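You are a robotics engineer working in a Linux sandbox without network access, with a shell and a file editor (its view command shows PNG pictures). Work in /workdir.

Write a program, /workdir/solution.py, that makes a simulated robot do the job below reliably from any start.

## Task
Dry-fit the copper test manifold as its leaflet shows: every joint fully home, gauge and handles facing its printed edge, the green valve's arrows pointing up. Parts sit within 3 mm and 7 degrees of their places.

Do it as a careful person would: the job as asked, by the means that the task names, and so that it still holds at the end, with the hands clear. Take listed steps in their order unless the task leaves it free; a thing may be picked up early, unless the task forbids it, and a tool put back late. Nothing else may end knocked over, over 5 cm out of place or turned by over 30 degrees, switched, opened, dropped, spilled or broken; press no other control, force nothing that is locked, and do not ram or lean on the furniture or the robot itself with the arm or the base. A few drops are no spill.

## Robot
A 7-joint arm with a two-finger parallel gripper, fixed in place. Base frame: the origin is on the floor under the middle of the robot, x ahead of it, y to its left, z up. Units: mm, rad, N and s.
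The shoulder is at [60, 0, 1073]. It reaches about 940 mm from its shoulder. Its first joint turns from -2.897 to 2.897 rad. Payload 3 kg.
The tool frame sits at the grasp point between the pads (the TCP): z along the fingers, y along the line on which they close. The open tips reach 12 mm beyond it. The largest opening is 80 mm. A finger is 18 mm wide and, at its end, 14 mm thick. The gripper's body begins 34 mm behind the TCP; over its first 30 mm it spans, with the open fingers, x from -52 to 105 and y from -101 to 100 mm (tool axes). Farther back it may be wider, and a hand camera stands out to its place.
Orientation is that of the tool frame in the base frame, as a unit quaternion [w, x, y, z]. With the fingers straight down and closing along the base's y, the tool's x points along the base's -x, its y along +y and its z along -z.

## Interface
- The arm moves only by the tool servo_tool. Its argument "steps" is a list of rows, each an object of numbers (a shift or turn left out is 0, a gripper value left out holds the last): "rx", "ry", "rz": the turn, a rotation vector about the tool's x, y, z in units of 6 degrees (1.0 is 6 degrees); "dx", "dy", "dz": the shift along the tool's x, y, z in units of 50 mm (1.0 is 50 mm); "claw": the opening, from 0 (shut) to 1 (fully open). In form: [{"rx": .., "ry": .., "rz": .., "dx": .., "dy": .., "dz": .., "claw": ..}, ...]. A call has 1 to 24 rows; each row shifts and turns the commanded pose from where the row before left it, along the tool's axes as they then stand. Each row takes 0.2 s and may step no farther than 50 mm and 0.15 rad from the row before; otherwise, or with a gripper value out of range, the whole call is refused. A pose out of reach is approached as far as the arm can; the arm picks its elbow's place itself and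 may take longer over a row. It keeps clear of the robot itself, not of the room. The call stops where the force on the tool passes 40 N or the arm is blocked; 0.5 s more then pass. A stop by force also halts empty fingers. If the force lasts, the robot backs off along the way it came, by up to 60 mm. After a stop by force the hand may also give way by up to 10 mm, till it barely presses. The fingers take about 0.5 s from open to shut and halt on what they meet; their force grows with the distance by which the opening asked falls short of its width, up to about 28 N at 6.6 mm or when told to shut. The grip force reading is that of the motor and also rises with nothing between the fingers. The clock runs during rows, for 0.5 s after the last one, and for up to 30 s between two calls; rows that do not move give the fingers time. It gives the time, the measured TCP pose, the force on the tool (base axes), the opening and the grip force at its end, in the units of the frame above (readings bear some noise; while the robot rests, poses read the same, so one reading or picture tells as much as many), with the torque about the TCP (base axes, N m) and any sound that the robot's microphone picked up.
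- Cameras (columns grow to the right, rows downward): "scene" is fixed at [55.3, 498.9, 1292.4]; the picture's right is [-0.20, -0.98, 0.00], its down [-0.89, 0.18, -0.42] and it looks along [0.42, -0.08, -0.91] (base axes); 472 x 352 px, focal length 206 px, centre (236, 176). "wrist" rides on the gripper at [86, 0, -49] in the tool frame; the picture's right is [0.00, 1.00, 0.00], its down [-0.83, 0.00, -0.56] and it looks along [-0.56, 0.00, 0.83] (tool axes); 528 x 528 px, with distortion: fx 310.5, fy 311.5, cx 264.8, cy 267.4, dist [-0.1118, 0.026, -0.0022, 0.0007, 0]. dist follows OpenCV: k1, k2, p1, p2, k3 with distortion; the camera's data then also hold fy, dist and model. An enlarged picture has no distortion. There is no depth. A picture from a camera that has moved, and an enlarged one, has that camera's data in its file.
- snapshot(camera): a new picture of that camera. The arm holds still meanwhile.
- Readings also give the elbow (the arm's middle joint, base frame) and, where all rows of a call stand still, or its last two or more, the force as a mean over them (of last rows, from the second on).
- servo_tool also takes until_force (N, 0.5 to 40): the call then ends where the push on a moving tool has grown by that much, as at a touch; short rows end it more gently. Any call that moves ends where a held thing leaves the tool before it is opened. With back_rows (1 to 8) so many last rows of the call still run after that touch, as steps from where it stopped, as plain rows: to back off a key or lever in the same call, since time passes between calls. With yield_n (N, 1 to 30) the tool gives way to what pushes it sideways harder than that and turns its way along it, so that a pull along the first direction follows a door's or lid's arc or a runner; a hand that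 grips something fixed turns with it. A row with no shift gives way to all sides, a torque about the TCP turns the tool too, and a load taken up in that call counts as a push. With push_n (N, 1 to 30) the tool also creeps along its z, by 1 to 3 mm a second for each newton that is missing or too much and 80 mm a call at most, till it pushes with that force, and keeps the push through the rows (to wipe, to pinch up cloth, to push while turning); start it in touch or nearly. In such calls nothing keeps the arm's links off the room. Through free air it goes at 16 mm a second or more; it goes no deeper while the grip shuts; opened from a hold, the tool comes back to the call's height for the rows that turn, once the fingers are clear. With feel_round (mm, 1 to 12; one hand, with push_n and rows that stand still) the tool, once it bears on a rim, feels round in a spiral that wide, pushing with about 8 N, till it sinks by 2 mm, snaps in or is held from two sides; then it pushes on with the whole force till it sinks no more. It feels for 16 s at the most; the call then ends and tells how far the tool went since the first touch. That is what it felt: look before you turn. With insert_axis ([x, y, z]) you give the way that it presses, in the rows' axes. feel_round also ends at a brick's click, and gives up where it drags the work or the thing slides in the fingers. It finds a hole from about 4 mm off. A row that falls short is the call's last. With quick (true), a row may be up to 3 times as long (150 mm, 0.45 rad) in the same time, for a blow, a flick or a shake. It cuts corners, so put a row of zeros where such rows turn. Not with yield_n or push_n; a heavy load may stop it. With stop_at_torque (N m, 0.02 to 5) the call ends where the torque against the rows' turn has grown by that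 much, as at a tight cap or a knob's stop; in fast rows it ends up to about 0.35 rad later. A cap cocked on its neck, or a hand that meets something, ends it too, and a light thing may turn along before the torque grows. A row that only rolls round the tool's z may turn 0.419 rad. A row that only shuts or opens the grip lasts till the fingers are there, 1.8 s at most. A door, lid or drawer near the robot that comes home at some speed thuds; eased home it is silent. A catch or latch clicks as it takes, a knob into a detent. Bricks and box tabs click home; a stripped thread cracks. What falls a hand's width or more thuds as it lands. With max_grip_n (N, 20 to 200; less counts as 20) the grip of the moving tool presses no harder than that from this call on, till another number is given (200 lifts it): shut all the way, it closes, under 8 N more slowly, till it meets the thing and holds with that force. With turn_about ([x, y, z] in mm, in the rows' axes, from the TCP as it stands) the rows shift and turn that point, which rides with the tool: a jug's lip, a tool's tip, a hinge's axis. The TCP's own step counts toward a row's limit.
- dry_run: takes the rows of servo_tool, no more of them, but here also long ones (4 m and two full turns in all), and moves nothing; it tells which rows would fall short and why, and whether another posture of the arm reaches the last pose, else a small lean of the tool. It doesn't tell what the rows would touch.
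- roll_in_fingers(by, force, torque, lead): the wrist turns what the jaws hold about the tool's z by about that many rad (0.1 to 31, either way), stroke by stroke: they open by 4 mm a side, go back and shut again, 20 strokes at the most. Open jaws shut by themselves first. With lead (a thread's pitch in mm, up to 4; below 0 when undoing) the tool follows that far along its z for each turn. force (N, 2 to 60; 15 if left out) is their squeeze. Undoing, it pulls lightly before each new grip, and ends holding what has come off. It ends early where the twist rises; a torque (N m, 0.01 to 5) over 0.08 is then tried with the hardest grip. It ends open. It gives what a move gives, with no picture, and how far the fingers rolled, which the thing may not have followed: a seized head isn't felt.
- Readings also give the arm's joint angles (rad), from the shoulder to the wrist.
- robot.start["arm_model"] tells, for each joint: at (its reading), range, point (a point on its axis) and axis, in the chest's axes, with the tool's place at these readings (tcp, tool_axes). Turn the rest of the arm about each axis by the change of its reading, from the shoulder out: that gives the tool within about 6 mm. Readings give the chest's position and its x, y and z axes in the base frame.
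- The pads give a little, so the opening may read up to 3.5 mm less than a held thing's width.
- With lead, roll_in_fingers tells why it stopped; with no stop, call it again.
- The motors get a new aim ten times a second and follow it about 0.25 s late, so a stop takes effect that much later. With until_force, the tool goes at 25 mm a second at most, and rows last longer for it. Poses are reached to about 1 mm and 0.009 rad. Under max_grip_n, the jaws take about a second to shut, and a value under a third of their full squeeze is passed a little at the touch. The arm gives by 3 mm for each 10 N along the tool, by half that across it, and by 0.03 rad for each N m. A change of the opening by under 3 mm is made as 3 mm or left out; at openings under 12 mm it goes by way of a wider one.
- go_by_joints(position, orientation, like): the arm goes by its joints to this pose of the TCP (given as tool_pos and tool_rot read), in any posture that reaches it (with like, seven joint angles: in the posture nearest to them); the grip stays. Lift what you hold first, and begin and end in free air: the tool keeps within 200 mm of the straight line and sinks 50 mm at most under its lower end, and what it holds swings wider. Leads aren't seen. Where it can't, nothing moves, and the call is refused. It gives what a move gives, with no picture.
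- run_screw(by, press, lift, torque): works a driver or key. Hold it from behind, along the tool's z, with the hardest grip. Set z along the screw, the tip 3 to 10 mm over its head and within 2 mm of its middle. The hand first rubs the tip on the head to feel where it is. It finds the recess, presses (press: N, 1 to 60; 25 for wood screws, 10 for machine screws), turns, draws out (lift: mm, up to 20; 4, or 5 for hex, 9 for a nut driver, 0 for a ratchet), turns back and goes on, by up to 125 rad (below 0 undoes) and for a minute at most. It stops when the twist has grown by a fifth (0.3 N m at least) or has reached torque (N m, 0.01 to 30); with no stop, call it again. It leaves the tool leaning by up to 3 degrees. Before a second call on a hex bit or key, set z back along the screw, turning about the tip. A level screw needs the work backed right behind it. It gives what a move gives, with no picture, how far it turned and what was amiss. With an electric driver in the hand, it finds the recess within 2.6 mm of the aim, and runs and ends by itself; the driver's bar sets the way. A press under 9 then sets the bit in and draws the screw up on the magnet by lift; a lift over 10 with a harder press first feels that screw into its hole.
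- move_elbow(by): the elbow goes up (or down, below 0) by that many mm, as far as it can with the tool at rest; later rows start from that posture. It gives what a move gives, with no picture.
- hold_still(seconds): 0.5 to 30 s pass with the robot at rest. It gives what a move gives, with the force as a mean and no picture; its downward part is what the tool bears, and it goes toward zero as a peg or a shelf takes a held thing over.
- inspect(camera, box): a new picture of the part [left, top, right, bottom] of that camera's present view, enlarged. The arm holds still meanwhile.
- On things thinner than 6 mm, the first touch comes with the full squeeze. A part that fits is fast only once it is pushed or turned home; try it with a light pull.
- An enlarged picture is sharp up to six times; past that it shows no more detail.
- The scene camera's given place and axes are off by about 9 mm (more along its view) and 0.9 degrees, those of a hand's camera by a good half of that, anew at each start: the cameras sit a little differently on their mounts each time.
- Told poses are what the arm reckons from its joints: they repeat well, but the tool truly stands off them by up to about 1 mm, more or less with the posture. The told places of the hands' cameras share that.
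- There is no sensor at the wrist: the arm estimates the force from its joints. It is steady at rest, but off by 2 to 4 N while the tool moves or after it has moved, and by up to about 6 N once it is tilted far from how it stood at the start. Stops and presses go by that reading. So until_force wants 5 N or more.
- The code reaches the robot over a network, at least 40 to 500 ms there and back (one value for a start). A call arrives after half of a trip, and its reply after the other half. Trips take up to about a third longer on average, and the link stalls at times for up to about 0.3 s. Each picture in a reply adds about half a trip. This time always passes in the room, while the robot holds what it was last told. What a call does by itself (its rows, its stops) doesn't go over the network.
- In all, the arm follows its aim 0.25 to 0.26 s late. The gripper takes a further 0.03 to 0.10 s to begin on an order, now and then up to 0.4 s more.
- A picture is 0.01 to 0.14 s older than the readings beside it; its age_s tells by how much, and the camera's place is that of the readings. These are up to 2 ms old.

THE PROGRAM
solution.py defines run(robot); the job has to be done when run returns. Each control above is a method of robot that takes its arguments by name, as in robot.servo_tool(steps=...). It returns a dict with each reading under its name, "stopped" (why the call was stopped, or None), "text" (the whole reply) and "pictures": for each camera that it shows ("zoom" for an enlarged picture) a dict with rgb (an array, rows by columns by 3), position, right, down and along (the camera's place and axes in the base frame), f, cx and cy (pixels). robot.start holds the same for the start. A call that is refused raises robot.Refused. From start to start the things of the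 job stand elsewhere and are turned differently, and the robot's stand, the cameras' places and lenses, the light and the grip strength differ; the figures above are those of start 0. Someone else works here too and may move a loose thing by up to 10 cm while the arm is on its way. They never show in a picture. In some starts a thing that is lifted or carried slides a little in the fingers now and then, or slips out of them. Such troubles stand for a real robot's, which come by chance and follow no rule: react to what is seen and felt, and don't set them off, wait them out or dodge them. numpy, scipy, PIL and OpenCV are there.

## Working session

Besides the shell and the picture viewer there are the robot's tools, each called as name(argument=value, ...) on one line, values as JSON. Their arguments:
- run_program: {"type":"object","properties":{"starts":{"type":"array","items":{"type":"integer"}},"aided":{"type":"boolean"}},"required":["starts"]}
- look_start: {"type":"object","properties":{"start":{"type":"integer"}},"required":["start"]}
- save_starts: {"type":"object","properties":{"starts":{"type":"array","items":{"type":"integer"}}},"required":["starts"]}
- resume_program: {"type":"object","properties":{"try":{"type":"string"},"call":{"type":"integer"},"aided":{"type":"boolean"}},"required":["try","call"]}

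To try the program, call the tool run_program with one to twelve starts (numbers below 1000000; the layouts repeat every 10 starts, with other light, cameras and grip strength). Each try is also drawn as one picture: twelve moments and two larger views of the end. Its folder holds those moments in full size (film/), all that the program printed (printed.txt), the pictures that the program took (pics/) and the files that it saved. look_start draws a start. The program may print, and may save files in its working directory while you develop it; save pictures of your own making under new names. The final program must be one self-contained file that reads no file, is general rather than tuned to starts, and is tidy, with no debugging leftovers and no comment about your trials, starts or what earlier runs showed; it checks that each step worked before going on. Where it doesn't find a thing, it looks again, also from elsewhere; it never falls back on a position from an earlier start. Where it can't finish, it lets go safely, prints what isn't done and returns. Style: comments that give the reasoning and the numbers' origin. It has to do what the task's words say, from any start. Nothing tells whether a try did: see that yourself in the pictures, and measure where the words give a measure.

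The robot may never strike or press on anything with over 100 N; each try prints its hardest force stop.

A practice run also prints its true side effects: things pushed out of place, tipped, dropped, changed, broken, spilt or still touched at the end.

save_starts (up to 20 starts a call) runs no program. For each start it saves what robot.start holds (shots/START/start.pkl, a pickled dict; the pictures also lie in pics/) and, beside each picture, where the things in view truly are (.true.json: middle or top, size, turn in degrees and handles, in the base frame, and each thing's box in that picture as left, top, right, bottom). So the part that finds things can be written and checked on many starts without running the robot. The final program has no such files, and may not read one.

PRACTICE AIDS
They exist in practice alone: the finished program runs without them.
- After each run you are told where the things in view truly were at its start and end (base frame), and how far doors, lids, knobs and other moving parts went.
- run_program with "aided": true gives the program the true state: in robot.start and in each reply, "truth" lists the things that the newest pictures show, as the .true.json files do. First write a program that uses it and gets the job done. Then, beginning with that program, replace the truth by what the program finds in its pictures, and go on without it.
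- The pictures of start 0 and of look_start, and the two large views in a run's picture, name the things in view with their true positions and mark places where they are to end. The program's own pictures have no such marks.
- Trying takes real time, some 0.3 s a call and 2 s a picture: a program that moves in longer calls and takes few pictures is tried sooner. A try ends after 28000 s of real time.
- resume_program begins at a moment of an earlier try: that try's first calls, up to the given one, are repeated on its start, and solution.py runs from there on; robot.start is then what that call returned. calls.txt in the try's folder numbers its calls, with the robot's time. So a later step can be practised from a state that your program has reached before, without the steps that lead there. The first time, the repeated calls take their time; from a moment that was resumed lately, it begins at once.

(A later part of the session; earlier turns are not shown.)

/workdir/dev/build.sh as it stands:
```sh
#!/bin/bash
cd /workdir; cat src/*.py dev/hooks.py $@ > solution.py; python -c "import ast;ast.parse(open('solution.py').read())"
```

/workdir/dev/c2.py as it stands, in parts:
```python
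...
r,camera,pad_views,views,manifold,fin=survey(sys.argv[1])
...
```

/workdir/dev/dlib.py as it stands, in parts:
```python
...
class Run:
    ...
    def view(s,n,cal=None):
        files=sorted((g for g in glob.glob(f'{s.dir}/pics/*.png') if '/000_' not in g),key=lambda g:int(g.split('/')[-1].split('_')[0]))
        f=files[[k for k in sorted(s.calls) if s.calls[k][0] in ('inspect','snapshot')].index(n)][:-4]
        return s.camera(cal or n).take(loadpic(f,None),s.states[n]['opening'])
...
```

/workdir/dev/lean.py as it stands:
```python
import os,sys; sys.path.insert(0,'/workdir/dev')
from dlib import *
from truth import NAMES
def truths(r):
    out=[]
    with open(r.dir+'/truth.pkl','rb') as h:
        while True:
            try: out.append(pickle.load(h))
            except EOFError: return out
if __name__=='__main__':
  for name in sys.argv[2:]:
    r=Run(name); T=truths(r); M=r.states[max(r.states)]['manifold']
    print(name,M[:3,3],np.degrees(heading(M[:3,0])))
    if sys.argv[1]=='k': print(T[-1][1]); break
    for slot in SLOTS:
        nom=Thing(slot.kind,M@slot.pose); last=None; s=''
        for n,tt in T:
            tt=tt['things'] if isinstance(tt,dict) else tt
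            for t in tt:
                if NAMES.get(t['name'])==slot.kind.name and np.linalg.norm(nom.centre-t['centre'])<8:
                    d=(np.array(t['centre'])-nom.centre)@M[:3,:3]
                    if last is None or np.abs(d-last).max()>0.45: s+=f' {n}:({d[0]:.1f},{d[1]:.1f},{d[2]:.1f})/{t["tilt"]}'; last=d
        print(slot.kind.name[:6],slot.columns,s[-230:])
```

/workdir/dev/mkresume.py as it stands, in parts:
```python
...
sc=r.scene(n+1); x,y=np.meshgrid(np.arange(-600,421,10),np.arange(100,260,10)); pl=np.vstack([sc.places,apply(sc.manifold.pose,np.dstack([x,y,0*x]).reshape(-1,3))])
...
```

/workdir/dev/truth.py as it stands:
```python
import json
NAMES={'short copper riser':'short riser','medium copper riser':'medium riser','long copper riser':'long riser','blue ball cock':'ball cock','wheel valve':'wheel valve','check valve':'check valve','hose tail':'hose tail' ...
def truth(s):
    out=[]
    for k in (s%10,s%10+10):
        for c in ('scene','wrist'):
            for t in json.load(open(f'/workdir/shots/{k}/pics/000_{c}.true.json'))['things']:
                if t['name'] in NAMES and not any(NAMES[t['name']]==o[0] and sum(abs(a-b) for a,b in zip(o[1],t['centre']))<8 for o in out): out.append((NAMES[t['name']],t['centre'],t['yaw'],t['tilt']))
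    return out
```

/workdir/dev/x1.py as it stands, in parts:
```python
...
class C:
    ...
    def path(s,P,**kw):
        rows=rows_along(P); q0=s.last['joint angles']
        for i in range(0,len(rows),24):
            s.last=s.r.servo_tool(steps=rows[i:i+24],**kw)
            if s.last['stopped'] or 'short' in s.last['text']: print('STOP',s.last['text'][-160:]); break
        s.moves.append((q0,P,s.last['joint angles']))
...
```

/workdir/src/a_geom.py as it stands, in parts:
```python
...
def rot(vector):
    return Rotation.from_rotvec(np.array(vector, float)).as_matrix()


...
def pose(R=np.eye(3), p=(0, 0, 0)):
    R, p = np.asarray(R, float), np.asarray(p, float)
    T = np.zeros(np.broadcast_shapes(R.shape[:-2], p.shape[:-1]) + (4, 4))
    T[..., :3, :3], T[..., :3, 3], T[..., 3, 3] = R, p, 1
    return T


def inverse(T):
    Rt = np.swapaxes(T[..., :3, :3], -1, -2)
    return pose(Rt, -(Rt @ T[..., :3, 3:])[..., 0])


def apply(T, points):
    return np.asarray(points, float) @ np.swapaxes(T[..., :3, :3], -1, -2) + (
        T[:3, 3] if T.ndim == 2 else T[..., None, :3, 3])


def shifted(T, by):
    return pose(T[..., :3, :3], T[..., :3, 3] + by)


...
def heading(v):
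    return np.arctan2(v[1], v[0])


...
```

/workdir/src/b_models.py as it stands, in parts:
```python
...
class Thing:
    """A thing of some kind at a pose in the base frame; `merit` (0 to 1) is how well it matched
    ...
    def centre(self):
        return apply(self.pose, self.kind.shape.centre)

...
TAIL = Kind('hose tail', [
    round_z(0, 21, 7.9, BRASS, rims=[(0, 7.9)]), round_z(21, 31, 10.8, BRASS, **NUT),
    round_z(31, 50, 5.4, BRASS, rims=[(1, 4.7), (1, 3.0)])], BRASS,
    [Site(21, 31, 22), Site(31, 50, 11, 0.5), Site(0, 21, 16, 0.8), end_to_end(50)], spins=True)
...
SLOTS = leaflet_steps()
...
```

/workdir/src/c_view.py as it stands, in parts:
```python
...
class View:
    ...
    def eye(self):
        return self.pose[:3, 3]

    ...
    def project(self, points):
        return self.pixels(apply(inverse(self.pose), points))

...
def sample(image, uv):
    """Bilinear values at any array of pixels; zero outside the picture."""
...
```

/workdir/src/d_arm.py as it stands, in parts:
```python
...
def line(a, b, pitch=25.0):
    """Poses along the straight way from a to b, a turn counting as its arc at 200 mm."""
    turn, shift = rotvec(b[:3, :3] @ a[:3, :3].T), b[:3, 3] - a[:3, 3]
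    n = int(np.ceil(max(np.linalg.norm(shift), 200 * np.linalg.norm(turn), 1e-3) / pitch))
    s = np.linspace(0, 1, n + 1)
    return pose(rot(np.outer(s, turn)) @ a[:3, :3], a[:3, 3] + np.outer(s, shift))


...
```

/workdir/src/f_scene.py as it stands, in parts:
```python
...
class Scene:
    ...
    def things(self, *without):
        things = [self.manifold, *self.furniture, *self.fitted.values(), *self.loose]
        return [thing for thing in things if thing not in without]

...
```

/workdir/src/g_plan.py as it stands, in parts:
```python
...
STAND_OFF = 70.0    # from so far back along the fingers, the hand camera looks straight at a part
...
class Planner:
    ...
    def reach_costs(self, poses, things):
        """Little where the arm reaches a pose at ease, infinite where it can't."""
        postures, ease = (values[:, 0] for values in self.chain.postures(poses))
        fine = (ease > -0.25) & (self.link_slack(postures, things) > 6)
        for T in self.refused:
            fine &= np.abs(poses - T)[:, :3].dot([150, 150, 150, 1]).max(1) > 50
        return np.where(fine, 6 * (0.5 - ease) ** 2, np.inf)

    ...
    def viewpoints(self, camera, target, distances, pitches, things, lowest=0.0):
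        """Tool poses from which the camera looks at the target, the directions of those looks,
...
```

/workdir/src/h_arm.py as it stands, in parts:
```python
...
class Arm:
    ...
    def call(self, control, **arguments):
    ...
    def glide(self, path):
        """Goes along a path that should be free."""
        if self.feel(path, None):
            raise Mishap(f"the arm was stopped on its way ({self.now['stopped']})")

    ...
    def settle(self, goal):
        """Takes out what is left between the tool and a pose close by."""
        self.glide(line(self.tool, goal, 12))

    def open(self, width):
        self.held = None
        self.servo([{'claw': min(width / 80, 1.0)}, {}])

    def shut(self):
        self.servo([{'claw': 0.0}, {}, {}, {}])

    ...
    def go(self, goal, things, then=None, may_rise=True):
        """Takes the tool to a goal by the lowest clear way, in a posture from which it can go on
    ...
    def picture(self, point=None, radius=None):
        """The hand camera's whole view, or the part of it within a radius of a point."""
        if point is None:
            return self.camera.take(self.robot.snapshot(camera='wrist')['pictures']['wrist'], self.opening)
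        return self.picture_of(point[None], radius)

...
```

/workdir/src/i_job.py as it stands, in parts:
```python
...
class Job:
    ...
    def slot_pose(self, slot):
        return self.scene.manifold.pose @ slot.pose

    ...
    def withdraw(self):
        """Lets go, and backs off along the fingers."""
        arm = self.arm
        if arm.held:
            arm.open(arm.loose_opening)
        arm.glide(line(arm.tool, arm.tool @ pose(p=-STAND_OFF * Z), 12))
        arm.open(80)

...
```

resume_program(try="028_start80", call=429, aided=true)

```text
start 80: the program ran to its end; ended at 1322 s after 227 calls; force stops 1, the hardest at 40 N; side effects: none; picture: runs/029_start80/film.png
truly, at the start (base frame, mm): short copper riser middle [125.0, 733.0, 755.0], turned -76.0 degrees; blue ball cock middle [597.0, -49.0, 760.0], turned -141.0 degrees; short copper riser middle [140.0, 356.0, 755.0], turned 77.0 degrees; manifold gauge middle [782.0, 120.0, 770.0], turned 87.0 degrees; medium copper riser middle [293.0, 619.0, 785.0], turned -45.0 degrees; wheel valve middle [433.0, 174.0, 757.0], turned -76.0 degrees; hose tail middle [211.0, 758.0, 755.0], turned -104.0 degrees; medium copper riser middle [255.0, 658.0, 785.0], turned -45.0 degrees; check valve middle [542.0, 443.0, 759.0], turned -122.0 degrees; short copper riser middle [217.0, 445.0, 755.0], turned -137.0 degrees; return bend middle [233.0, 332.0, 763.0], turned 113.0 degrees; long copper riser middle [216.0, 697.0, 821.0], turned -45.0 degrees; short copper riser middle [136.0, 425.0, 755.0], turned -162.0 degrees; blue ball cock middle [313.0, 229.0, 760.0], turned -171.0 degrees; short copper riser middle [157.0, 601.0, 773.0], turned 0.0 degrees; air silencer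 middle [535.0, 234.0, 741.0], turned 6.0 degrees
truly, at the end (base frame, mm): short copper riser middle [345.0, 515.0, 871.0], turned -9.0 degrees; blue ball cock middle [339.0, 509.0, 834.0], turned -46.0 degrees; short copper riser middle [140.0, 356.0, 755.0], turned 77.0 degrees; manifold gauge middle [782.0, 120.0, 770.0], turned 87.0 degrees; medium copper riser middle [399.0, 463.0, 810.0], turned 142.0 degrees; wheel valve middle [378.0, 449.0, 856.0], turned -56.0 degrees; hose tail middle [397.0, 462.0, 892.0], turned 76.0 degrees; medium copper riser middle [453.0, 410.0, 809.0], turned -76.0 degrees; check valve middle [453.0, 410.0, 858.0], turned -70.0 degrees; return bend middle [233.0, 332.0, 763.0], turned 113.0 degrees; long copper riser middle [506.0, 357.0, 845.0], turned -87.0 degrees; short copper riser middle [557.0, 303.0, 871.0], turned 92.0 degrees; blue ball cock middle [552.0, 297.0, 834.0], turned -46.0 degrees; short copper riser middle [559.0, 304.0, 797.0], turned 16.0 degrees; air silencer middle [334.0, 338.0, 741.0], turned 136.0 degrees; manifold leaflet middle [574.0, 672.0, 863.0], turned -57.0 degrees
looks [array([-0.76,  0.3 , -0.57]), array([ 0.81,  0.13, -0.57])]
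start                  tail [ 2.41 -2.83] [ 0.1 -1.8] wheel [ 1.5  -2.19] [([397.0, 461.0], 2)]
again                  tail [ 1.84 -2.59] [-0.  -1.7] wheel [ 1.21 -2.11] [([397.0, 461.0], 2)]
-2.8 -2 F1             tail [ 1.76 -2.57] [-0.  -1.7] wheel [ 1.16 -2.17] [([397.0, 461.0], 2)]
-2.8 -3.5 F-0          tail [ 1.4  -3.28] [ 0.2 -1.9] wheel [ 1.75 -2.18] [([398.0, 461.0], 2)]
0.7 0 F-0              tail [ 1.27 -2.25] [-0.  -1.8] wheel [ 1.24 -1.91] [([397.0, 462.0], 2)]
-3.5 -4 F-2            tail [ 1.55 -2.48] [ 0.  -1.8] wheel [ 0.83 -1.64] [([397.0, 461.0], 2)]
-1.5 -2 F-3            tail [ 1.33 -2.33] [ 0.  -1.8] wheel [ 1.37 -1.8 ] [([397.0, 462.0], 2)]
-2 -3.5 F-3            tail [ 1.22 -2.3 ] [-0.1 -1.9] wheel [ 1.44 -1.95] [([397.0, 461.0], 2)]
-4.5 -2 F3             tail [ 1.16 -2.25] [-0.1 -1.8] wheel [ 0.69 -1.58] [([397.0, 462.0], 2)]
0.7 0 F-3              tail [ 1.37 -2.52] [-0.  -1.8] wheel [ 0.66 -1.67] [([397.0, 461.0], 2)]
-2.8 -3.5 F0           tail [ 1.77 -2.78] [-0.1 -1.9] wheel [ 0.8  -1.69] [([397.0, 461.0], 2)]
-1.5 -3.5 F-4          tail [ 1.53 -2.63] [-0.  -1.8] wheel [ 0.62 -1.67] [([397.0, 461.0], 2)]
2.8 2 F-1              tail [ 0.83 -2.6 ] [-0.  -1.9] wheel [ 0.53 -1.7 ] [([397.0, 461.0], 2)]
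-2.8 -0.5 F0           tail [ 1.12 -2.52] [-0.1 -1.7] wheel [ 0.47 -1.62] [([397.0, 461.0], 2)]
-1.5 -2 F-2            tail [ 1.03 -2.59] [-0.1 -1.8] wheel [ 0.55 -1.87] [([397.0, 462.0], 2)]
Not done: the short riser over socket 3, the silencer over socket 5, the gauge over socket 1, the return bend over socket 3 and 4.
fitted 12 calls 227 real 473 cpu 7
```

```bash
cd /workdir/dev; cat > lean4.py <<'EOF'
from lean import *
slot=[s for s in SLOTS if s.kind is TAIL][0]
rows=[]
for d in sorted(glob.glob('/workdir/runs/*')):
    name=d.split('/')[-1]
    if name[:3] in('022','023') or not os.path.exists(d+'/truth.pkl') or not os.path.exists(d+'/printed.txt') or 'fitted 16' not in open(d+'/printed.txt').read(): continue
    try: r=Run(name); T=truths(r); M=r.states[max(r.states)]['manifold']
    except Exception: continue
    yaw=np.round(np.degrees(heading(M[:3,0]))/45)*45; R=rot(Z*np.radians(yaw)); loc=M[:3,3]@R
    loc2=np.array([np.round(loc[0]/10)*10,np.round(loc[1]/10)*10,730]); Mt=pose(R,R@loc2)
    nom=Thing(slot.kind,Mt@slot.pose); seq=[]
    for n,tt in T:
        for t in (tt['things'] if isinstance(tt,dict) else tt):
            if t['name']=='hose tail' and np.linalg.norm(nom.centre-t['centre'])<6: seq.append(t)
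    if yaw==-45:
        u=[]; [u.append(tuple(t['centre'][:2])) for t in seq if not u or u[-1]!=tuple(t['centre'][:2])]
        print(name,nom.centre[:2],[(np.array(c)-nom.centre[:2]).round(2).tolist() for c in u],seq[-1]['size'],seq[-1]['yaw'],seq[-1]['foot_top_z'])
EOF
python lean4.py
```

```text
011_start14 [328.8  533.87] [[-2.8, -1.87]] [23.0, 20.0, 50.0] 132.0 [867.0, 917.0]
011_start15 [364.16 498.51] [[-2.16, -2.51]] [23.0, 20.0, 50.0] -134.0 [867.0, 917.0]
012_start20 [399.52 463.15] [[-2.52, -2.15]] [23.0, 20.0, 50.0] -135.0 [867.0, 917.0]
013_start21 [258.09 604.58] [[-2.09, -2.58]] [23.0, 20.0, 50.0] -61.0 [867.0, 918.0]
014_start24 [328.8  533.87] [[-2.8, -1.87]] [23.0, 20.0, 50.0] -91.0 [866.0, 918.0]
014_start36 [293.45 569.22] [[-2.45, -1.22]] [23.0, 20.0, 50.0] 105.0 [867.0, 917.0]
015_start51 [258.09 604.58] [[-2.09, -2.58]] [23.0, 20.0, 50.0] -62.0 [867.0, 917.0]
015_start54 [328.8  533.87] [[-2.8, -1.87]] [23.0, 20.0, 50.0] -55.0 [867.0, 917.0]
015_start56 [293.45 569.22] [[-2.45, -2.22]] [23.0, 20.0, 50.0] 76.0 [866.0, 917.0]
016_start25 [364.16 498.51] [[-2.16, -2.51]] [23.0, 20.0, 50.0] 12.0 [866.0, 918.0]
021_start60 [399.52 463.15] [[-1.52, -2.15]] [23.0, 20.0, 50.0] 30.0 [867.0, 918.0]
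021_start61 [258.09 604.58] [[-3.09, -2.58]] [23.0, 20.0, 50.0] -41.0 [867.0, 917.0]
024_start64 [328.8  533.87] [[-2.8, -2.87]] [23.0, 20.0, 50.0] 19.0 [866.0, 918.0]
024_start65 [364.16 498.51] [[-2.16, -1.51]] [23.0, 20.0, 50.0] 174.0 [866.0, 918.0]
024_start66 [293.45 569.22] [[-2.45, -2.22]] [23.0, 20.0, 50.0] 120.0 [867.0, 917.0]
028_start80 [399.52 463.15] [[-2.52, -2.15]] [23.0, 20.0, 50.0] 77.0 [866.0, 918.0]
028_start81 [258.09 604.58] [[-2.09, -2.58]] [23.0, 20.0, 50.0] -74.0 [866.0, 918.0]
```

```bash
cd /workdir; for r in 024_start69 028_start77 028_start82; do echo $r; awk '/===== the wheel valve/{p=1} /===== the check valve/{p=0} /===== the hose tail/{p=1} /===== the short riser over socket 3/{p=0} /===== inspection/{exit} p' runs/$r/log.txt | grep -E "move|grip|joint|touch|round|push|verify" | cut -c1-175; grep -E "verify the (hose|wheel)" runs/$r/log.txt | tail -2 | cut -c1-175; done
```

```text
024_start69
[299 530s] move True 1.37 21.00 0 [-23.  -0.  55.] lean (23 23)
[305 535s] grip 21.00 21.00 [ 0.1  -0.05  1.07]
[310 543s] joint [-0.05  0.41] 0.68 [-74.97  -0.47]
[312 546s] joint [0.51 0.74] 0.82 [-75.3   0.1]
[315 550s] touch -0.85 (-1.00 0.40 3.40)
[323 558s] verify the wheel valve over socket 2 [ 1.08 -0.96 -0.74] [-0.27 -1.67] -0.07 0.80 0.59 T:[0.3 0.2 0.2] yaw 0.0 tilt 2/2 T:[-1.5 -0.7 -1.3] yaw -0.0 tilt 2/0
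[419 670s] move True 0.55 11.00 0 [-0. -0. 45.] lean (0 0)
[425 674s] grip 10.20 11.00 [ 0.22 -0.1   0.21]
[429 679s] joint [0.01 0.32] 0.85 [-74.59  -2.29]
[431 680s] joint [0.01 0.34] 0.83 [-74.56  -2.3 ]
[434 684s] touch -0.23 (0.40 -1.20 2.00)
[442 690s] verify the hose tail over socket 2 [ 1.01 -2.56 -0.33] [-0.46 -0.26] 0.00 0.64 0.88 T:[0.2 0.1 0. ] yaw - tilt 2/1 T:[-2.4 -0.7 -0.3] yaw - tilt 2/0
[619 863s] verify the wheel valve over socket 2 [ 0.83 -0.42 -0.17] [-0.11 -2.06] 0.21 0.71 0.59 T:[-0.1  0.2 -0.2] yaw -0.2 tilt 2/2 T:[-1.5 -0.7 -1.3] yaw -0.0 tilt 2/0
[623 865s] verify the hose tail over socket 2 [ 1.7  -2.71 -0.39] [-1.32 -0.45] 0.00 0.65 0.85 T:[0.5 0.4 0.1] yaw - tilt 2/1 T:[-2.4 -0.7 -0.3] yaw - tilt 2/0
028_start77
[296 484s] move True 1.07 21.00 0 [-0. -0. 59.] lean (3 0)
[305 489s] grip 21.00 21.00 [-0.54 -0.24 -0.09]
[310 495s] joint [-0.1   0.92] 0.79 [-74.2    1.07]
[312 497s] joint [0.13 0.57] 0.76 [-73.84   1.32]
[315 500s] touch 0.62 (-3.10 0.00 4.80)
[323 505s] verify the wheel valve over socket 2 [1.07 0.43 0.05] [-0.26 -1.86] 0.13 0.77 0.60 T:[0.4 0.1 0.6] yaw -0.1 tilt 2/2 T:[-0.  -0.9 -0.2] yaw -0.0 tilt 2/0
[415 586s] move True 0.71 22.00 0 [-0. -0. 30.] lean (1 0)
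[422 591s] grip 19.30 22.00 [-0.29 -0.28  0.46]
[426 595s] joint [0.08 0.17] 0.84 [-74.18  -0.98]
[428 596s] joint [0.53 0.27] 0.75 [-74.31  -0.55]
[431 599s] touch 1.62 (-1.70 0.30 2.40)
[432 601s] push 1.33 (-3.10 -1.00 16.50) [2.48 0.51]
[440 606s] verify the hose tail over socket 2 [ 5.45 -3.18  0.56] [-4.66  1.51] 0.00 0.60 0.84 T:[1.5 1.5 0.4] yaw - tilt 2/5 T:[-1.  -1.9  0.8] yaw - tilt 2/0
[600 739s] verify the wheel valve over socket 2 [ 1.45  0.21 -0.07] [ 0.18 -1.49] 0.81 0.62 0.61 T:[ 0.5 -0.   0.5] yaw 0.2 tilt 2/2 T:[-0.  -1.9 -0.2] yaw 1.0 tilt 2/0
[604 742s] verify the hose tail over socket 2 [ 5.69 -1.6   0.4 ] [-4.79 -0.28] 0.00 0.66 0.81 T:[0.7 1.7 0.5] yaw - tilt 2/5 T:[-1.  -1.9  0.8] yaw - tilt 2/0
028_start82
[323 490s] move True 0.69 21.00 0 [-0. -0. 59.] lean (3 0)
[329 493s] grip 21.00 21.00 [-0.48  0.75  0.58]
[334 500s] joint [-0.24  0.64] 0.76 [-74.83  -0.13]
[336 502s] joint [ 0.02 -0.39] 0.78 [-73.8    0.16]
[339 505s] touch -0.25 (-0.40 0.90 -1.80)
[347 510s] verify the wheel valve over socket 2 [ 0.62 -0.97 -0.02] [ 0.05 -2.37] 0.40 0.76 0.63 T:[ 0.7 -0.1 -0.2] yaw -0.4 tilt 2/2 T:[-1.4 -0.9 -1.2] yaw -0.0 tilt 2/0
[437 590s] move True 0.72 22.00 0 [-6. -0. 29.] lean (11 11)
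[443 593s] grip 21.30 22.00 [-0.01  0.09 -0.35]
[447 597s] joint [-0.01 -0.04] 0.82 [-74.25  -2.9 ]
[449 598s] joint [ 0.42 -0.27] 0.75 [-74.04  -2.47]
[452 601s] touch -1.17 (0.00 1.50 3.00)
[460 606s] verify the hose tail over socket 2 [ 1.13 -2.79 -0.12] [-0.66 -0.98] 0.00 0.74 0.82 T:[-0.2 -0.1 -0.1] yaw - tilt 2/1 T:[-3.4 -0.9 -0.2] yaw - tilt 2/0
[616 734s] verify the wheel valve over socket 2 [ 0.68 -0.48  0.16] [ 0.13 -2.41] 0.59 0.71 0.58 T:[ 0.2  0.1 -0.4] yaw -0.6 tilt 2/2 T:[-1.4 -0.9 -1.2] yaw -0.0 tilt 2/0
[620 737s] verify the hose tail over socket 2 [ 0.17 -1.62  0.06] [ 1.09 -2.32] 0.00 0.72 0.88 T:[-0.7 -0.3 -0.3] yaw - tilt 2/3 T:[-3.4 -0.9 -0.2] yaw - tilt 2/0
```

```bash
cd /workdir/dev; cat > exp3.py <<'EOF'
def _build(job):
    arm=job.arm; sc=job.scene; M=sc.manifold.pose; R=M[:3,:3]
    slot=[s for s in SLOTS if s.kind is TAIL][0]; ws=slot.below[0]
    nominal=Thing(TAIL,job.slot_pose(slot))
    def leaning(y,deg,s=slot):
        T=job.slot_pose(s); c=pose(p=apply(T,Z*25)); return shifted(c@pose(rot(-R[:,0]*np.radians(deg)))@inverse(c)@T,y*R[:,1])
    start=Thing(TAIL,leaning(-2.8,-2)); wheel=sc.fitted[ws]; sc.fitted[slot]=start
    mid=nominal.centre-45*Z
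    P,looks,costs=job.planner.viewpoints(arm.camera,mid,(230,),(40,45),job.things())
    side=looks@R[:,0]; poses=[P[np.argmin(costs*.1+s*side+.6*np.abs(np.abs(looks@R[:,1])-.3))] for s in (1,-1)]
    print('looks',[(T@arm.camera.in_tool)[:3,2]@R for T in poses])
    def look(label):
        for T in poses:
            arm.go(T,job.things()); arm.settle(T); arm.picture(mid,62)
        T=_TR[0]; T=T['things'] if isinstance(T,dict) else T
        print(_N[0],label.ljust(22),[(t['centre'][:2],t['yaw'],t['foot_top_z']) for t in T if t['name'] in('hose tail','wheel valve')],flush=True)
    look('start'); look('again')
    for y,deg,push,h in ((-2.8,-2,0,29),(-2.8,-3.5,0,29),(0.7,0,0,29),(-3.5,-4.5,0,29),(0.7,0,0,45),(-2,-4,0,29),(-4.5,-2,0,29),(0.7,0,0,29),(-2.8,-4,0,29),(-1.5,-2,0,45),(0,-3,0,29),(-2.8,0,0,29),(-1.5,-2,8,29),(0,0,8,29),(-2.8,-4,8,29)):
        part=sc.fitted[slot]=start
        tool=pose(np.column_stack([-R[:,0],R[:,1],-Z]),apply(nominal.pose,Z*h))
        if job.planner.reach_costs(tool[None],[])[0]>job.planner.reach_costs((tool@pose(rot(Z*np.pi)))[None],[])[0]: tool=tool@pose(rot(Z*np.pi))
        grip=inverse(nominal.pose)@tool
        goal=start.pose@grip
        arm.go(goal@pose(p=-STAND_OFF*Z),job.things(),then=goal); arm.open(36); arm.settle(goal@pose(p=-20*Z)); arm.settle(goal); arm.shut()
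        arm.held=Thing(TAIL,inverse(grip)); sc.fitted.pop(slot)
        arm.settle(shifted(leaning(y,deg)@grip,-Z*push*.3)); f=np.array(arm.now['force'])@R
        sc.fitted[slot]=start; job.withdraw()
        look(f'{y} {deg} {push} {h} F{f[1]:.0f}')
Job.build=_build
EOF
python mkresume.py 028_start80 429; bash build.sh /tmp/resume.py dev/exp3.py
```

```text
(no output)
```

resume_program(try="028_start80", call=429, aided=true)

```text
start 80: the program ran to its end; ended at 1383 s after 257 calls; force stops 0; side effects: none; picture: runs/030_start80/film.png
truly, at the start (base frame, mm): short copper riser middle [125.0, 733.0, 755.0], turned -76.0 degrees; blue ball cock middle [597.0, -49.0, 760.0], turned -141.0 degrees; short copper riser middle [140.0, 356.0, 755.0], turned 77.0 degrees; manifold gauge middle [782.0, 120.0, 770.0], turned 87.0 degrees; medium copper riser middle [293.0, 619.0, 785.0], turned -45.0 degrees; wheel valve middle [433.0, 174.0, 757.0], turned -76.0 degrees; hose tail middle [211.0, 758.0, 755.0], turned -104.0 degrees; medium copper riser middle [255.0, 658.0, 785.0], turned -45.0 degrees; check valve middle [542.0, 443.0, 759.0], turned -122.0 degrees; short copper riser middle [217.0, 445.0, 755.0], turned -137.0 degrees; return bend middle [233.0, 332.0, 763.0], turned 113.0 degrees; long copper riser middle [216.0, 697.0, 821.0], turned -45.0 degrees; short copper riser middle [136.0, 425.0, 755.0], turned -162.0 degrees; blue ball cock middle [313.0, 229.0, 760.0], turned -171.0 degrees; short copper riser middle [157.0, 601.0, 773.0], turned 0.0 degrees; air silencer middle [535.0, 234.0, 741.0], turned 6.0 degrees
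truly, at the end (base frame, mm): short copper riser middle [345.0, 515.0, 871.0], turned -9.0 degrees; blue ball cock middle [339.0, 509.0, 834.0], turned -46.0 degrees; short copper riser middle [140.0, 356.0, 755.0], turned 77.0 degrees; manifold gauge middle [782.0, 120.0, 770.0], turned 87.0 degrees; medium copper riser middle [399.0, 463.0, 810.0], turned 149.0 degrees; wheel valve middle [379.0, 449.0, 856.0], turned -56.0 degrees; hose tail middle [397.0, 461.0, 892.0], turned 75.0 degrees; medium copper riser middle [453.0, 410.0, 809.0], turned -76.0 degrees; check valve middle [453.0, 410.0, 858.0], turned -70.0 degrees; return bend middle [233.0, 332.0, 763.0], turned 113.0 degrees; long copper riser middle [506.0, 357.0, 845.0], turned -87.0 degrees; short copper riser middle [557.0, 303.0, 871.0], turned 92.0 degrees; blue ball cock middle [552.0, 297.0, 834.0], turned -46.0 degrees; short copper riser middle [559.0, 304.0, 797.0], turned 16.0 degrees; air silencer middle [334.0, 338.0, 741.0], turned 136.0 degrees; pipe board middle [187.0, 590.0, 747.0], turned -45.0 degrees
looks [array([-0.71,  0.28, -0.64]), array([ 0.76,  0.12, -0.64])]
6 start                  [([382.0, 445.0], -45.0, [827.0, 886.0]), ([397.0, 461.0], 77.0, [866.0, 918.0])]
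12 again                  [([382.0, 445.0], -45.0, [827.0, 886.0]), ([397.0, 461.0], 77.0, [866.0, 918.0])]
28 -2.8 -2 0 29 F-1       [([381.0, 447.0], -49.0, [827.0, 886.0]), ([397.0, 461.0], 72.0, [867.0, 918.0])]
44 -2.8 -3.5 0 29 F-2     [([380.0, 447.0], -51.0, [827.0, 886.0]), ([397.0, 461.0], 73.0, [867.0, 918.0])]
60 0.7 0 0 29 F-2         [([380.0, 448.0], -53.0, [827.0, 886.0]), ([397.0, 461.0], 72.0, [867.0, 918.0])]
76 -3.5 -4.5 0 29 F1      [([379.0, 448.0], -54.0, [827.0, 886.0]), ([397.0, 461.0], 73.0, [867.0, 918.0])]
92 0.7 0 0 45 F-1         [([379.0, 448.0], -53.0, [827.0, 885.0]), ([397.0, 461.0], 73.0, [867.0, 918.0])]
110 -2 -4 0 29 F-1         [([380.0, 448.0], -53.0, [827.0, 886.0]), ([398.0, 461.0], 76.0, [867.0, 917.0])]
126 -4.5 -2 0 29 F1        [([379.0, 449.0], -55.0, [827.0, 886.0]), ([398.0, 461.0], 75.0, [867.0, 918.0])]
142 0.7 0 0 29 F-2         [([379.0, 449.0], -56.0, [827.0, 886.0]), ([397.0, 462.0], 78.0, [867.0, 918.0])]
158 -2.8 -4 0 29 F-3       [([379.0, 449.0], -56.0, [827.0, 886.0]), ([397.0, 462.0], 77.0, [867.0, 918.0])]
174 -1.5 -2 0 45 F-1       [([379.0, 449.0], -56.0, [827.0, 886.0]), ([397.0, 462.0], 77.0, [867.0, 917.0])]
190 0 -3 0 29 F-1          [([379.0, 449.0], -56.0, [827.0, 885.0]), ([397.0, 461.0], 76.0, [867.0, 918.0])]
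208 -2.8 0 0 29 F1         [([379.0, 449.0], -56.0, [827.0, 886.0]), ([397.0, 461.0], 76.0, [867.0, 918.0])]
224 -1.5 -2 8 29 F-3       [([379.0, 449.0], -56.0, [827.0, 886.0]), ([397.0, 461.0], 75.0, [866.0, 917.0])]
240 0 0 8 29 F-2           [([379.0, 449.0], -56.0, [827.0, 886.0]), ([397.0, 462.0], 75.0, [866.0, 918.0])]
256 -2.8 -4 8 29 F1        [([379.0, 449.0], -56.0, [827.0, 886.0]), ([397.0, 461.0], 75.0, [866.0, 918.0])]
Not done: the short riser over socket 3, the silencer over socket 5, the gauge over socket 1, the return bend over socket 3 and 4.
fitted 12 calls 257 real 186 cpu 4
```

```bash
cd /workdir/dev; cat > t.py <<'EOF'
from dlib import *
r=Run('030_start80'); ns=[k for k in sorted(r.calls) if r.calls[k][0] in ('inspect',)]
M=r.states[ns[0]]['manifold']; R=M[:3,:3]
labels=[l[:24] for l in open(r.dir+'/printed.txt') if l[0].isdigit()]
O=apply(M,(-75,0,0))
def flat(v): # the plane x=-75, 8 px/mm
    U=np.arange(-20,20,1/8); W=np.arange(192,40,-1/8)
    P=O+U[None,:,None]*R[:,1]+W[:,None,None]*Z
    return sample(v.rgb,v.project(P))
ims=[flat(r.view(n)) for n in ns]
cv2.imwrite('/workdir/view/a.png',cv2.resize(np.hstack([ims[i] for i in (0,4,10,20,1,5,11,21)]),None,fx=.6,fy=.6)[...,::-1])
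def off(a,b,z0,z1):
    rows=slice(int((192-z1)*8),int((192-z0)*8)); f=lambda im: cv2.GaussianBlur(im.astype(np.float32).mean(2),(0,0),1.5)[rows]
    w=np.eye(2,3,dtype=np.float32); m=np.zeros(f(a).shape,np.uint8); h=8*(7 if z0>165 else 13); m[:,160-24*(z0>100)-h:160-24*(z0>100)+h]=1
    try: c,w=cv2.findTransformECC(f(a),f(b),w,cv2.MOTION_TRANSLATION,(3,100,1e-6),m,1)
    except cv2.error: return np.nan
    return w[0,2]/8
for i,l in enumerate(labels):
    out=[]
    for k in (0,1):
        a,b=ims[k],ims[2*i+k]; s=off(a,b,48,66); out+=[off(a,b,92,106)-s,off(a,b,174,190)-s]
    print(l,np.array(out))
EOF
python t.py
```

```text
6 start                  [ 0. -0. -0. -0.]
12 again                 [ 0.02  0.03 -0.2   0.06]
28 -2.8 -2 0 29 F-1      [ 0.07  0.26 -0.29  0.28]
44 -2.8 -3.5 0 29 F-2    [0.08 0.1  0.11 0.03]
60 0.7 0 0 29 F-2        [0.02 0.15 0.17 0.26]
76 -3.5 -4.5 0 29 F1     [ 0.02  0.05 -0.23  0.22]
92 0.7 0 0 45 F-1        [ 0.06  0.25 -0.07  0.45]
110 -2 -4 0 29 F-1       [0.16 0.61 0.11 0.51]
126 -4.5 -2 0 29 F1      [ 0.15  0.54 -0.17  0.63]
142 0.7 0 0 29 F-2       [-0.01  0.32  0.14  0.77]
158 -2.8 -4 0 29 F-3     [ 0.06  0.12 -0.12  0.47]
174 -1.5 -2 0 45 F-1     [ 0.07  0.36 -0.33  1.2 ]
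190 0 -3 0 29 F-1        [ 0.07  0.09 -0.26  0.53]
208 -2.8 0 0 29 F1       [ 0.02  0.06 -0.27  0.26]
224 -1.5 -2 8 29 F-3     [0.09 0.26 0.27 0.28]
240 0 0 8 29 F-2         [0.   0.14 0.19 0.51]
256 -2.8 -4 8 29 F1      [ 0.04  0.18 -0.    0.31]
```

View /workdir/view/a.png

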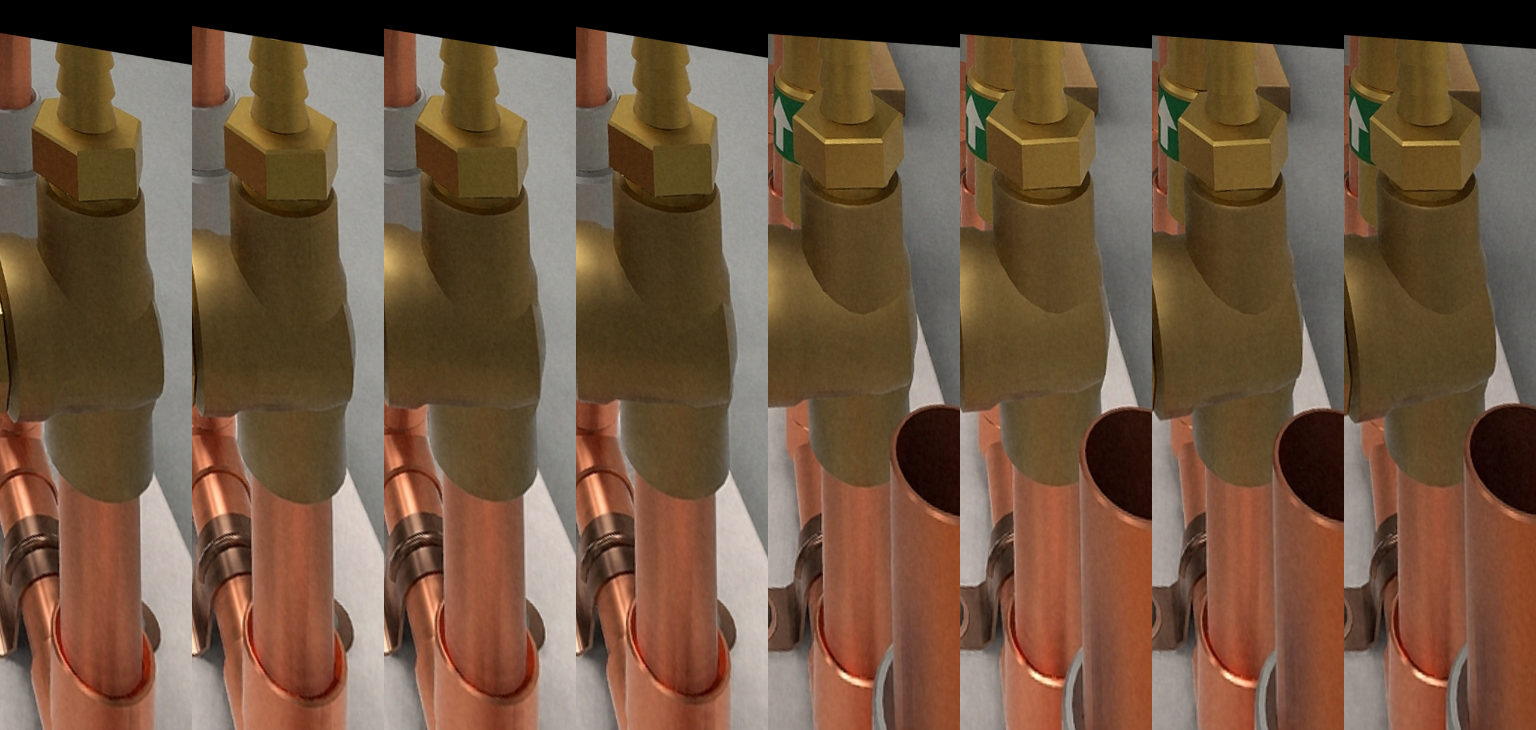

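```bash
cd /workdir/dev; python - <<'EOF'
s=open('exp3.py').read()
a=s.index("    for y,deg,push,h in"); b=s.index("        part=sc.fitted[slot]=start")
s=s[:a]+"    for y,deg,push,h,back in ((0,0,4,29,1),(-1,-.7,4,29,1),(0,0,0,29,1),(-1,0,4,29,1),(-2,0,0,29,0),(-4.5,-2,0,29,0),(-4.5,-1,0,29,0),(-2,1,4,29,1),(0,-1,4,29,1),(-4,0,0,29,0)):\n"+s[b:]
s=s.replace("        arm.settle(shifted(leaning(y,deg)@grip,-Z*push*.3));","        if back: arm.settle(leaning(3.8,2.7)@grip); arm.settle(shifted(leaning(3.8,2.7)@grip,-Z*push*.3))\n        arm.glide(line(arm.tool,shifted(leaning(y,deg)@grip,-Z*push*.3),1));")
s=s.replace("look(f'{y} {deg} {push} {h} F{f[1]:.0f}')","look(f'{y} {deg} {push} b{back} F{f[1]:.0f}'); arm.call(arm.robot.hold_still,seconds=25); look('later')").replace("arm.picture(mid,62)","arm.picture(mid,66)")
open('exp4.py','w').write(s)
EOF
python mkresume.py 028_start80 429; bash build.sh /tmp/resume.py dev/exp4.py
```

```text
(no output)
```

resume_program(try="028_start80", call=429, aided=true)

```text
start 80: the program ran to its end; ended at 1662 s after 259 calls; force stops 0; side effects: none; picture: runs/031_start80/film.png
truly, at the start (base frame, mm): short copper riser middle [125.0, 733.0, 755.0], turned -76.0 degrees; blue ball cock middle [597.0, -49.0, 760.0], turned -141.0 degrees; short copper riser middle [140.0, 356.0, 755.0], turned 77.0 degrees; manifold gauge middle [782.0, 120.0, 770.0], turned 87.0 degrees; medium copper riser middle [293.0, 619.0, 785.0], turned -45.0 degrees; wheel valve middle [433.0, 174.0, 757.0], turned -76.0 degrees; hose tail middle [211.0, 758.0, 755.0], turned -104.0 degrees; medium copper riser middle [255.0, 658.0, 785.0], turned -45.0 degrees; check valve middle [542.0, 443.0, 759.0], turned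 -122.0 degrees; short copper riser middle [217.0, 445.0, 755.0], turned -137.0 degrees; return bend middle [233.0, 332.0, 763.0], turned 113.0 degrees; long copper riser middle [216.0, 697.0, 821.0], turned -45.0 degrees; short copper riser middle [136.0, 425.0, 755.0], turned -162.0 degrees; blue ball cock middle [313.0, 229.0, 760.0], turned -171.0 degrees; short copper riser middle [157.0, 601.0, 773.0], turned 0.0 degrees; air silencer middle [535.0, 234.0, 741.0], turned 6.0 degrees
truly, at the end (base frame, mm): short copper riser middle [345.0, 515.0, 871.0], turned -9.0 degrees; blue ball cock middle [339.0, 509.0, 834.0], turned -46.0 degrees; short copper riser middle [140.0, 356.0, 755.0], turned 77.0 degrees; manifold gauge middle [782.0, 120.0, 770.0], turned 87.0 degrees; medium copper riser middle [399.0, 463.0, 810.0], turned 151.0 degrees; wheel valve middle [379.0, 449.0, 856.0], turned -56.0 degrees; hose tail middle [397.0, 461.0, 892.0], turned 75.0 degrees; medium copper riser middle [453.0, 410.0, 809.0], turned -76.0 degrees; check valve middle [453.0, 410.0, 858.0], turned -70.0 degrees; return bend middle [233.0, 332.0, 763.0], turned 113.0 degrees; long copper riser middle [506.0, 357.0, 845.0], turned -87.0 degrees; short copper riser middle [557.0, 303.0, 871.0], turned 92.0 degrees; blue ball cock middle [552.0, 297.0, 834.0], turned -46.0 degrees; short copper riser middle [559.0, 304.0, 797.0], turned 16.0 degrees; air silencer middle [334.0, 338.0, 741.0], turned 136.0 degrees; pipe board middle [187.0, 590.0, 747.0], turned -45.0 degrees
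0, 886.0]), ([397.0, 461.0], 77.0, [866.0, 918.0])]
12 again                  [([382.0, 445.0], -45.0, [827.0, 886.0]), ([397.0, 461.0], 77.0, [866.0, 918.0])]
30 0 0 4 b1 F-1           [([382.0, 445.0], -45.0, [827.0, 886.0]), ([397.0, 461.0], 75.0, [866.0, 918.0])]
37 later                  [([382.0, 445.0], -45.0, [827.0, 886.0]), ([397.0, 461.0], 75.0, [866.0, 918.0])]
55 -1 -0.7 4 b1 F-0       [([379.0, 448.0], -54.0, [827.0, 886.0]), ([397.0, 461.0], 72.0, [866.0, 918.0])]
62 later                  [([379.0, 448.0], -54.0, [827.0, 886.0]), ([397.0, 461.0], 72.0, [866.0, 918.0])]
80 0 0 0 b1 F1            [([379.0, 449.0], -55.0, [827.0, 886.0]), ([397.0, 461.0], 76.0, [866.0, 918.0])]
87 later                  [([379.0, 449.0], -55.0, [827.0, 886.0]), ([397.0, 461.0], 76.0, [866.0, 918.0])]
105 -1 0 4 b1 F1           [([379.0, 449.0], -55.0, [827.0, 886.0]), ([397.0, 462.0], 77.0, [866.0, 918.0])]
112 later                  [([379.0, 449.0], -55.0, [827.0, 886.0]), ([397.0, 462.0], 77.0, [866.0, 918.0])]
130 -2 0 0 b0 F-1          [([379.0, 449.0], -56.0, [827.0, 886.0]), ([397.0, 462.0], 74.0, [866.0, 918.0])]
137 later                  [([379.0, 449.0], -56.0, [827.0, 886.0]), ([397.0, 462.0], 74.0, [866.0, 918.0])]
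153 -4.5 -2 0 b0 F1        [([379.0, 449.0], -56.0, [827.0, 886.0]), ([397.0, 461.0], 75.0, [867.0, 918.0])]
160 later                  [([379.0, 449.0], -56.0, [827.0, 886.0]), ([397.0, 461.0], 75.0, [867.0, 918.0])]
176 -4.5 -1 0 b0 F0        [([379.0, 449.0], -56.0, [827.0, 886.0]), ([397.0, 461.0], 76.0, [867.0, 918.0])]
183 later                  [([379.0, 449.0], -56.0, [827.0, 886.0]), ([397.0, 461.0], 76.0, [867.0, 918.0])]
201 -2 1 4 b1 F0           [([379.0, 449.0], -56.0, [827.0, 886.0]), ([397.0, 462.0], 75.0, [866.0, 918.0])]
210 later                  [([379.0, 449.0], -56.0, [827.0, 886.0]), ([397.0, 462.0], 75.0, [866.0, 918.0])]
228 0 -1 4 b1 F0           [([379.0, 449.0], -56.0, [827.0, 886.0]), ([397.0, 461.0], 76.0, [866.0, 918.0])]
235 later                  [([379.0, 449.0], -56.0, [827.0, 886.0]), ([397.0, 461.0], 76.0, [866.0, 918.0])]
251 -4 0 0 b0 F2           [([379.0, 449.0], -56.0, [827.0, 886.0]), ([397.0, 461.0], 75.0, [867.0, 918.0])]
258 later                  [([379.0, 449.0], -56.0, [827.0, 886.0]), ([397.0, 461.0], 75.0, [867.0, 918.0])]
Not done: the short riser over socket 3, the silencer over socket 5, the gauge over socket 1, the return bend over socket 3 and 4.
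fitted 12 calls 259 real 244 cpu 5
```

```bash
cd /workdir/dev; sed -i 's/030_start80/031_start80/' t.py; python t.py
```

```text
6 start                  [ 0.  0.  0. -0.]
12 again                 [ 0.01  0.03 -0.24  0.1 ]
30 0 0 4 b1 F-1          [-0.02 -0.17 -0.12 -0.07]
37 later                 [-0.03 -0.18  0.02 -0.16]
55 -1 -0.7 4 b1 F-0      [-0.02  0.11  0.33  0.21]
62 later                 [ 0.03  0.16 -0.14  0.42]
80 0 0 0 b1 F1           [-0.03 -0.21  0.24  0.19]
87 later                 [-0.05 -0.16  0.02  0.24]
105 -1 0 4 b1 F1         [-0.02 -0.17 -0.02  0.42]
112 later                [-0.01 -0.18 -0.03  0.43]
130 -2 0 0 b0 F-1        [0.02 0.07 0.35 0.49]
137 later                [ 0.02  0.09 -0.23  0.8 ]
153 -4.5 -2 0 b0 F1      [ 0.02 -0.27  0.5  -0.09]
160 later                [ 0.02 -0.24  0.24 -0.12]
176 -4.5 -1 0 b0 F0      [ 0.04 -0.2  -0.11  0.06]
183 later                [ 0.03 -0.24  0.2  -0.09]
201 -2 1 4 b1 F0         [-0.02 -0.08  0.14  0.5 ]
210 later                [ 0.01 -0.06 -0.51  0.74]
228 0 -1 4 b1 F0         [-0.04 -0.36 -0.13  0.16]
235 later                [-0.03 -0.4  -0.26  0.23]
251 -4 0 0 b0 F2         [-0.04 -0.3   0.41 -0.07]
258 later                [-0.04 -0.25 -0.09  0.11]
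```

```bash
cd /workdir/dev; bash build.sh; sed -n '260,270p' ../runs/028_start80/calls.txt | cut -c1-200; cat > t.py <<'EOF'
from dlib import *
r=Run('028_start80'); ns=[k for k in sorted(r.calls) if r.calls[k][0] in ('inspect',) and 258<k<275]; print(ns)
for n in range(263,270): print(n,r.calls[n],r.states[n]['tool'][:3,3],r.states[n]['opening'],r.states[n]['tool'][:3,1])
cv2.imwrite('/workdir/view/a.png',np.hstack([cv2.resize(r.view(n).rgb,(400,400)) for n in ns[1:4]])[...,::-1])
EOF
python t.py; sed -n '/^COCK/,/^WHEEL/p' ../src/b_models.py
```

```text
260 577.0 s servo_tool
261 579.6 s servo_tool
262 579.9 s inspect
263 581.7 s servo_tool
264 583.4 s servo_tool
265 585.6 s servo_tool
266 586.8 s servo_tool
267 588.1 s servo_tool
268 589.8 s servo_tool
269 594.4 s servo_tool
270 595.5 s servo_tool
[259, 262, 272, 274]
263 ('servo_tool', {}) [314.5 219.5 854.6] 79.9 [0.59 0.81 0.01]
264 ('servo_tool', {}) [314.4 219.6 854.6] 34.3 [0.59 0.81 0.01]
265 ('servo_tool', {'until_force': 8}) [314.3 220.6 816.4] 34.3 [ 0.59  0.8  -0.  ]
266 ('servo_tool', {}) [314.5 218.8 783.5] 34.3 [0.59 0.8  0.  ]
267 ('servo_tool', {}) [314.3 218.8 784.3] 20.8 [0.59 0.8  0.  ]
268 ('servo_tool', {}) [314.5 219.1 830.8] 20.8 [0.59 0.8  0.  ]
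269 ('servo_tool', {}) [313.9 218.5 911.5] 20.8 [ 0.59  0.81 -0.  ]
COCK = Kind('ball cock', [
    socket(0, 20, GREY), socket(60, 40, GREY), round_z(19.2, 40.8, 14, GREY),
    round_y(-13, -23, 6, GREY, 30, rims=[]), Box((-6.4, -31.9, 9), (6.4, -22.1, 51), BLUE, r=2.9)], BLUE,
    [Site(42, 60, 21, 0.2), Site(18, 42, 28), end_to_end(60)]
    # Across body and handle; a cock that lies rests on its handle, 13 degrees off level.
    + [Site((0, -9, 18), (0, -9, 42), 46.5, 0.6 + abs(tilt), across=rot(Z * tilt) @ Y) for tilt in (0, 0.22, -0.22)],
    twin=Y, heft=0.5)
WHEEL = Kind('wheel valve', [
```

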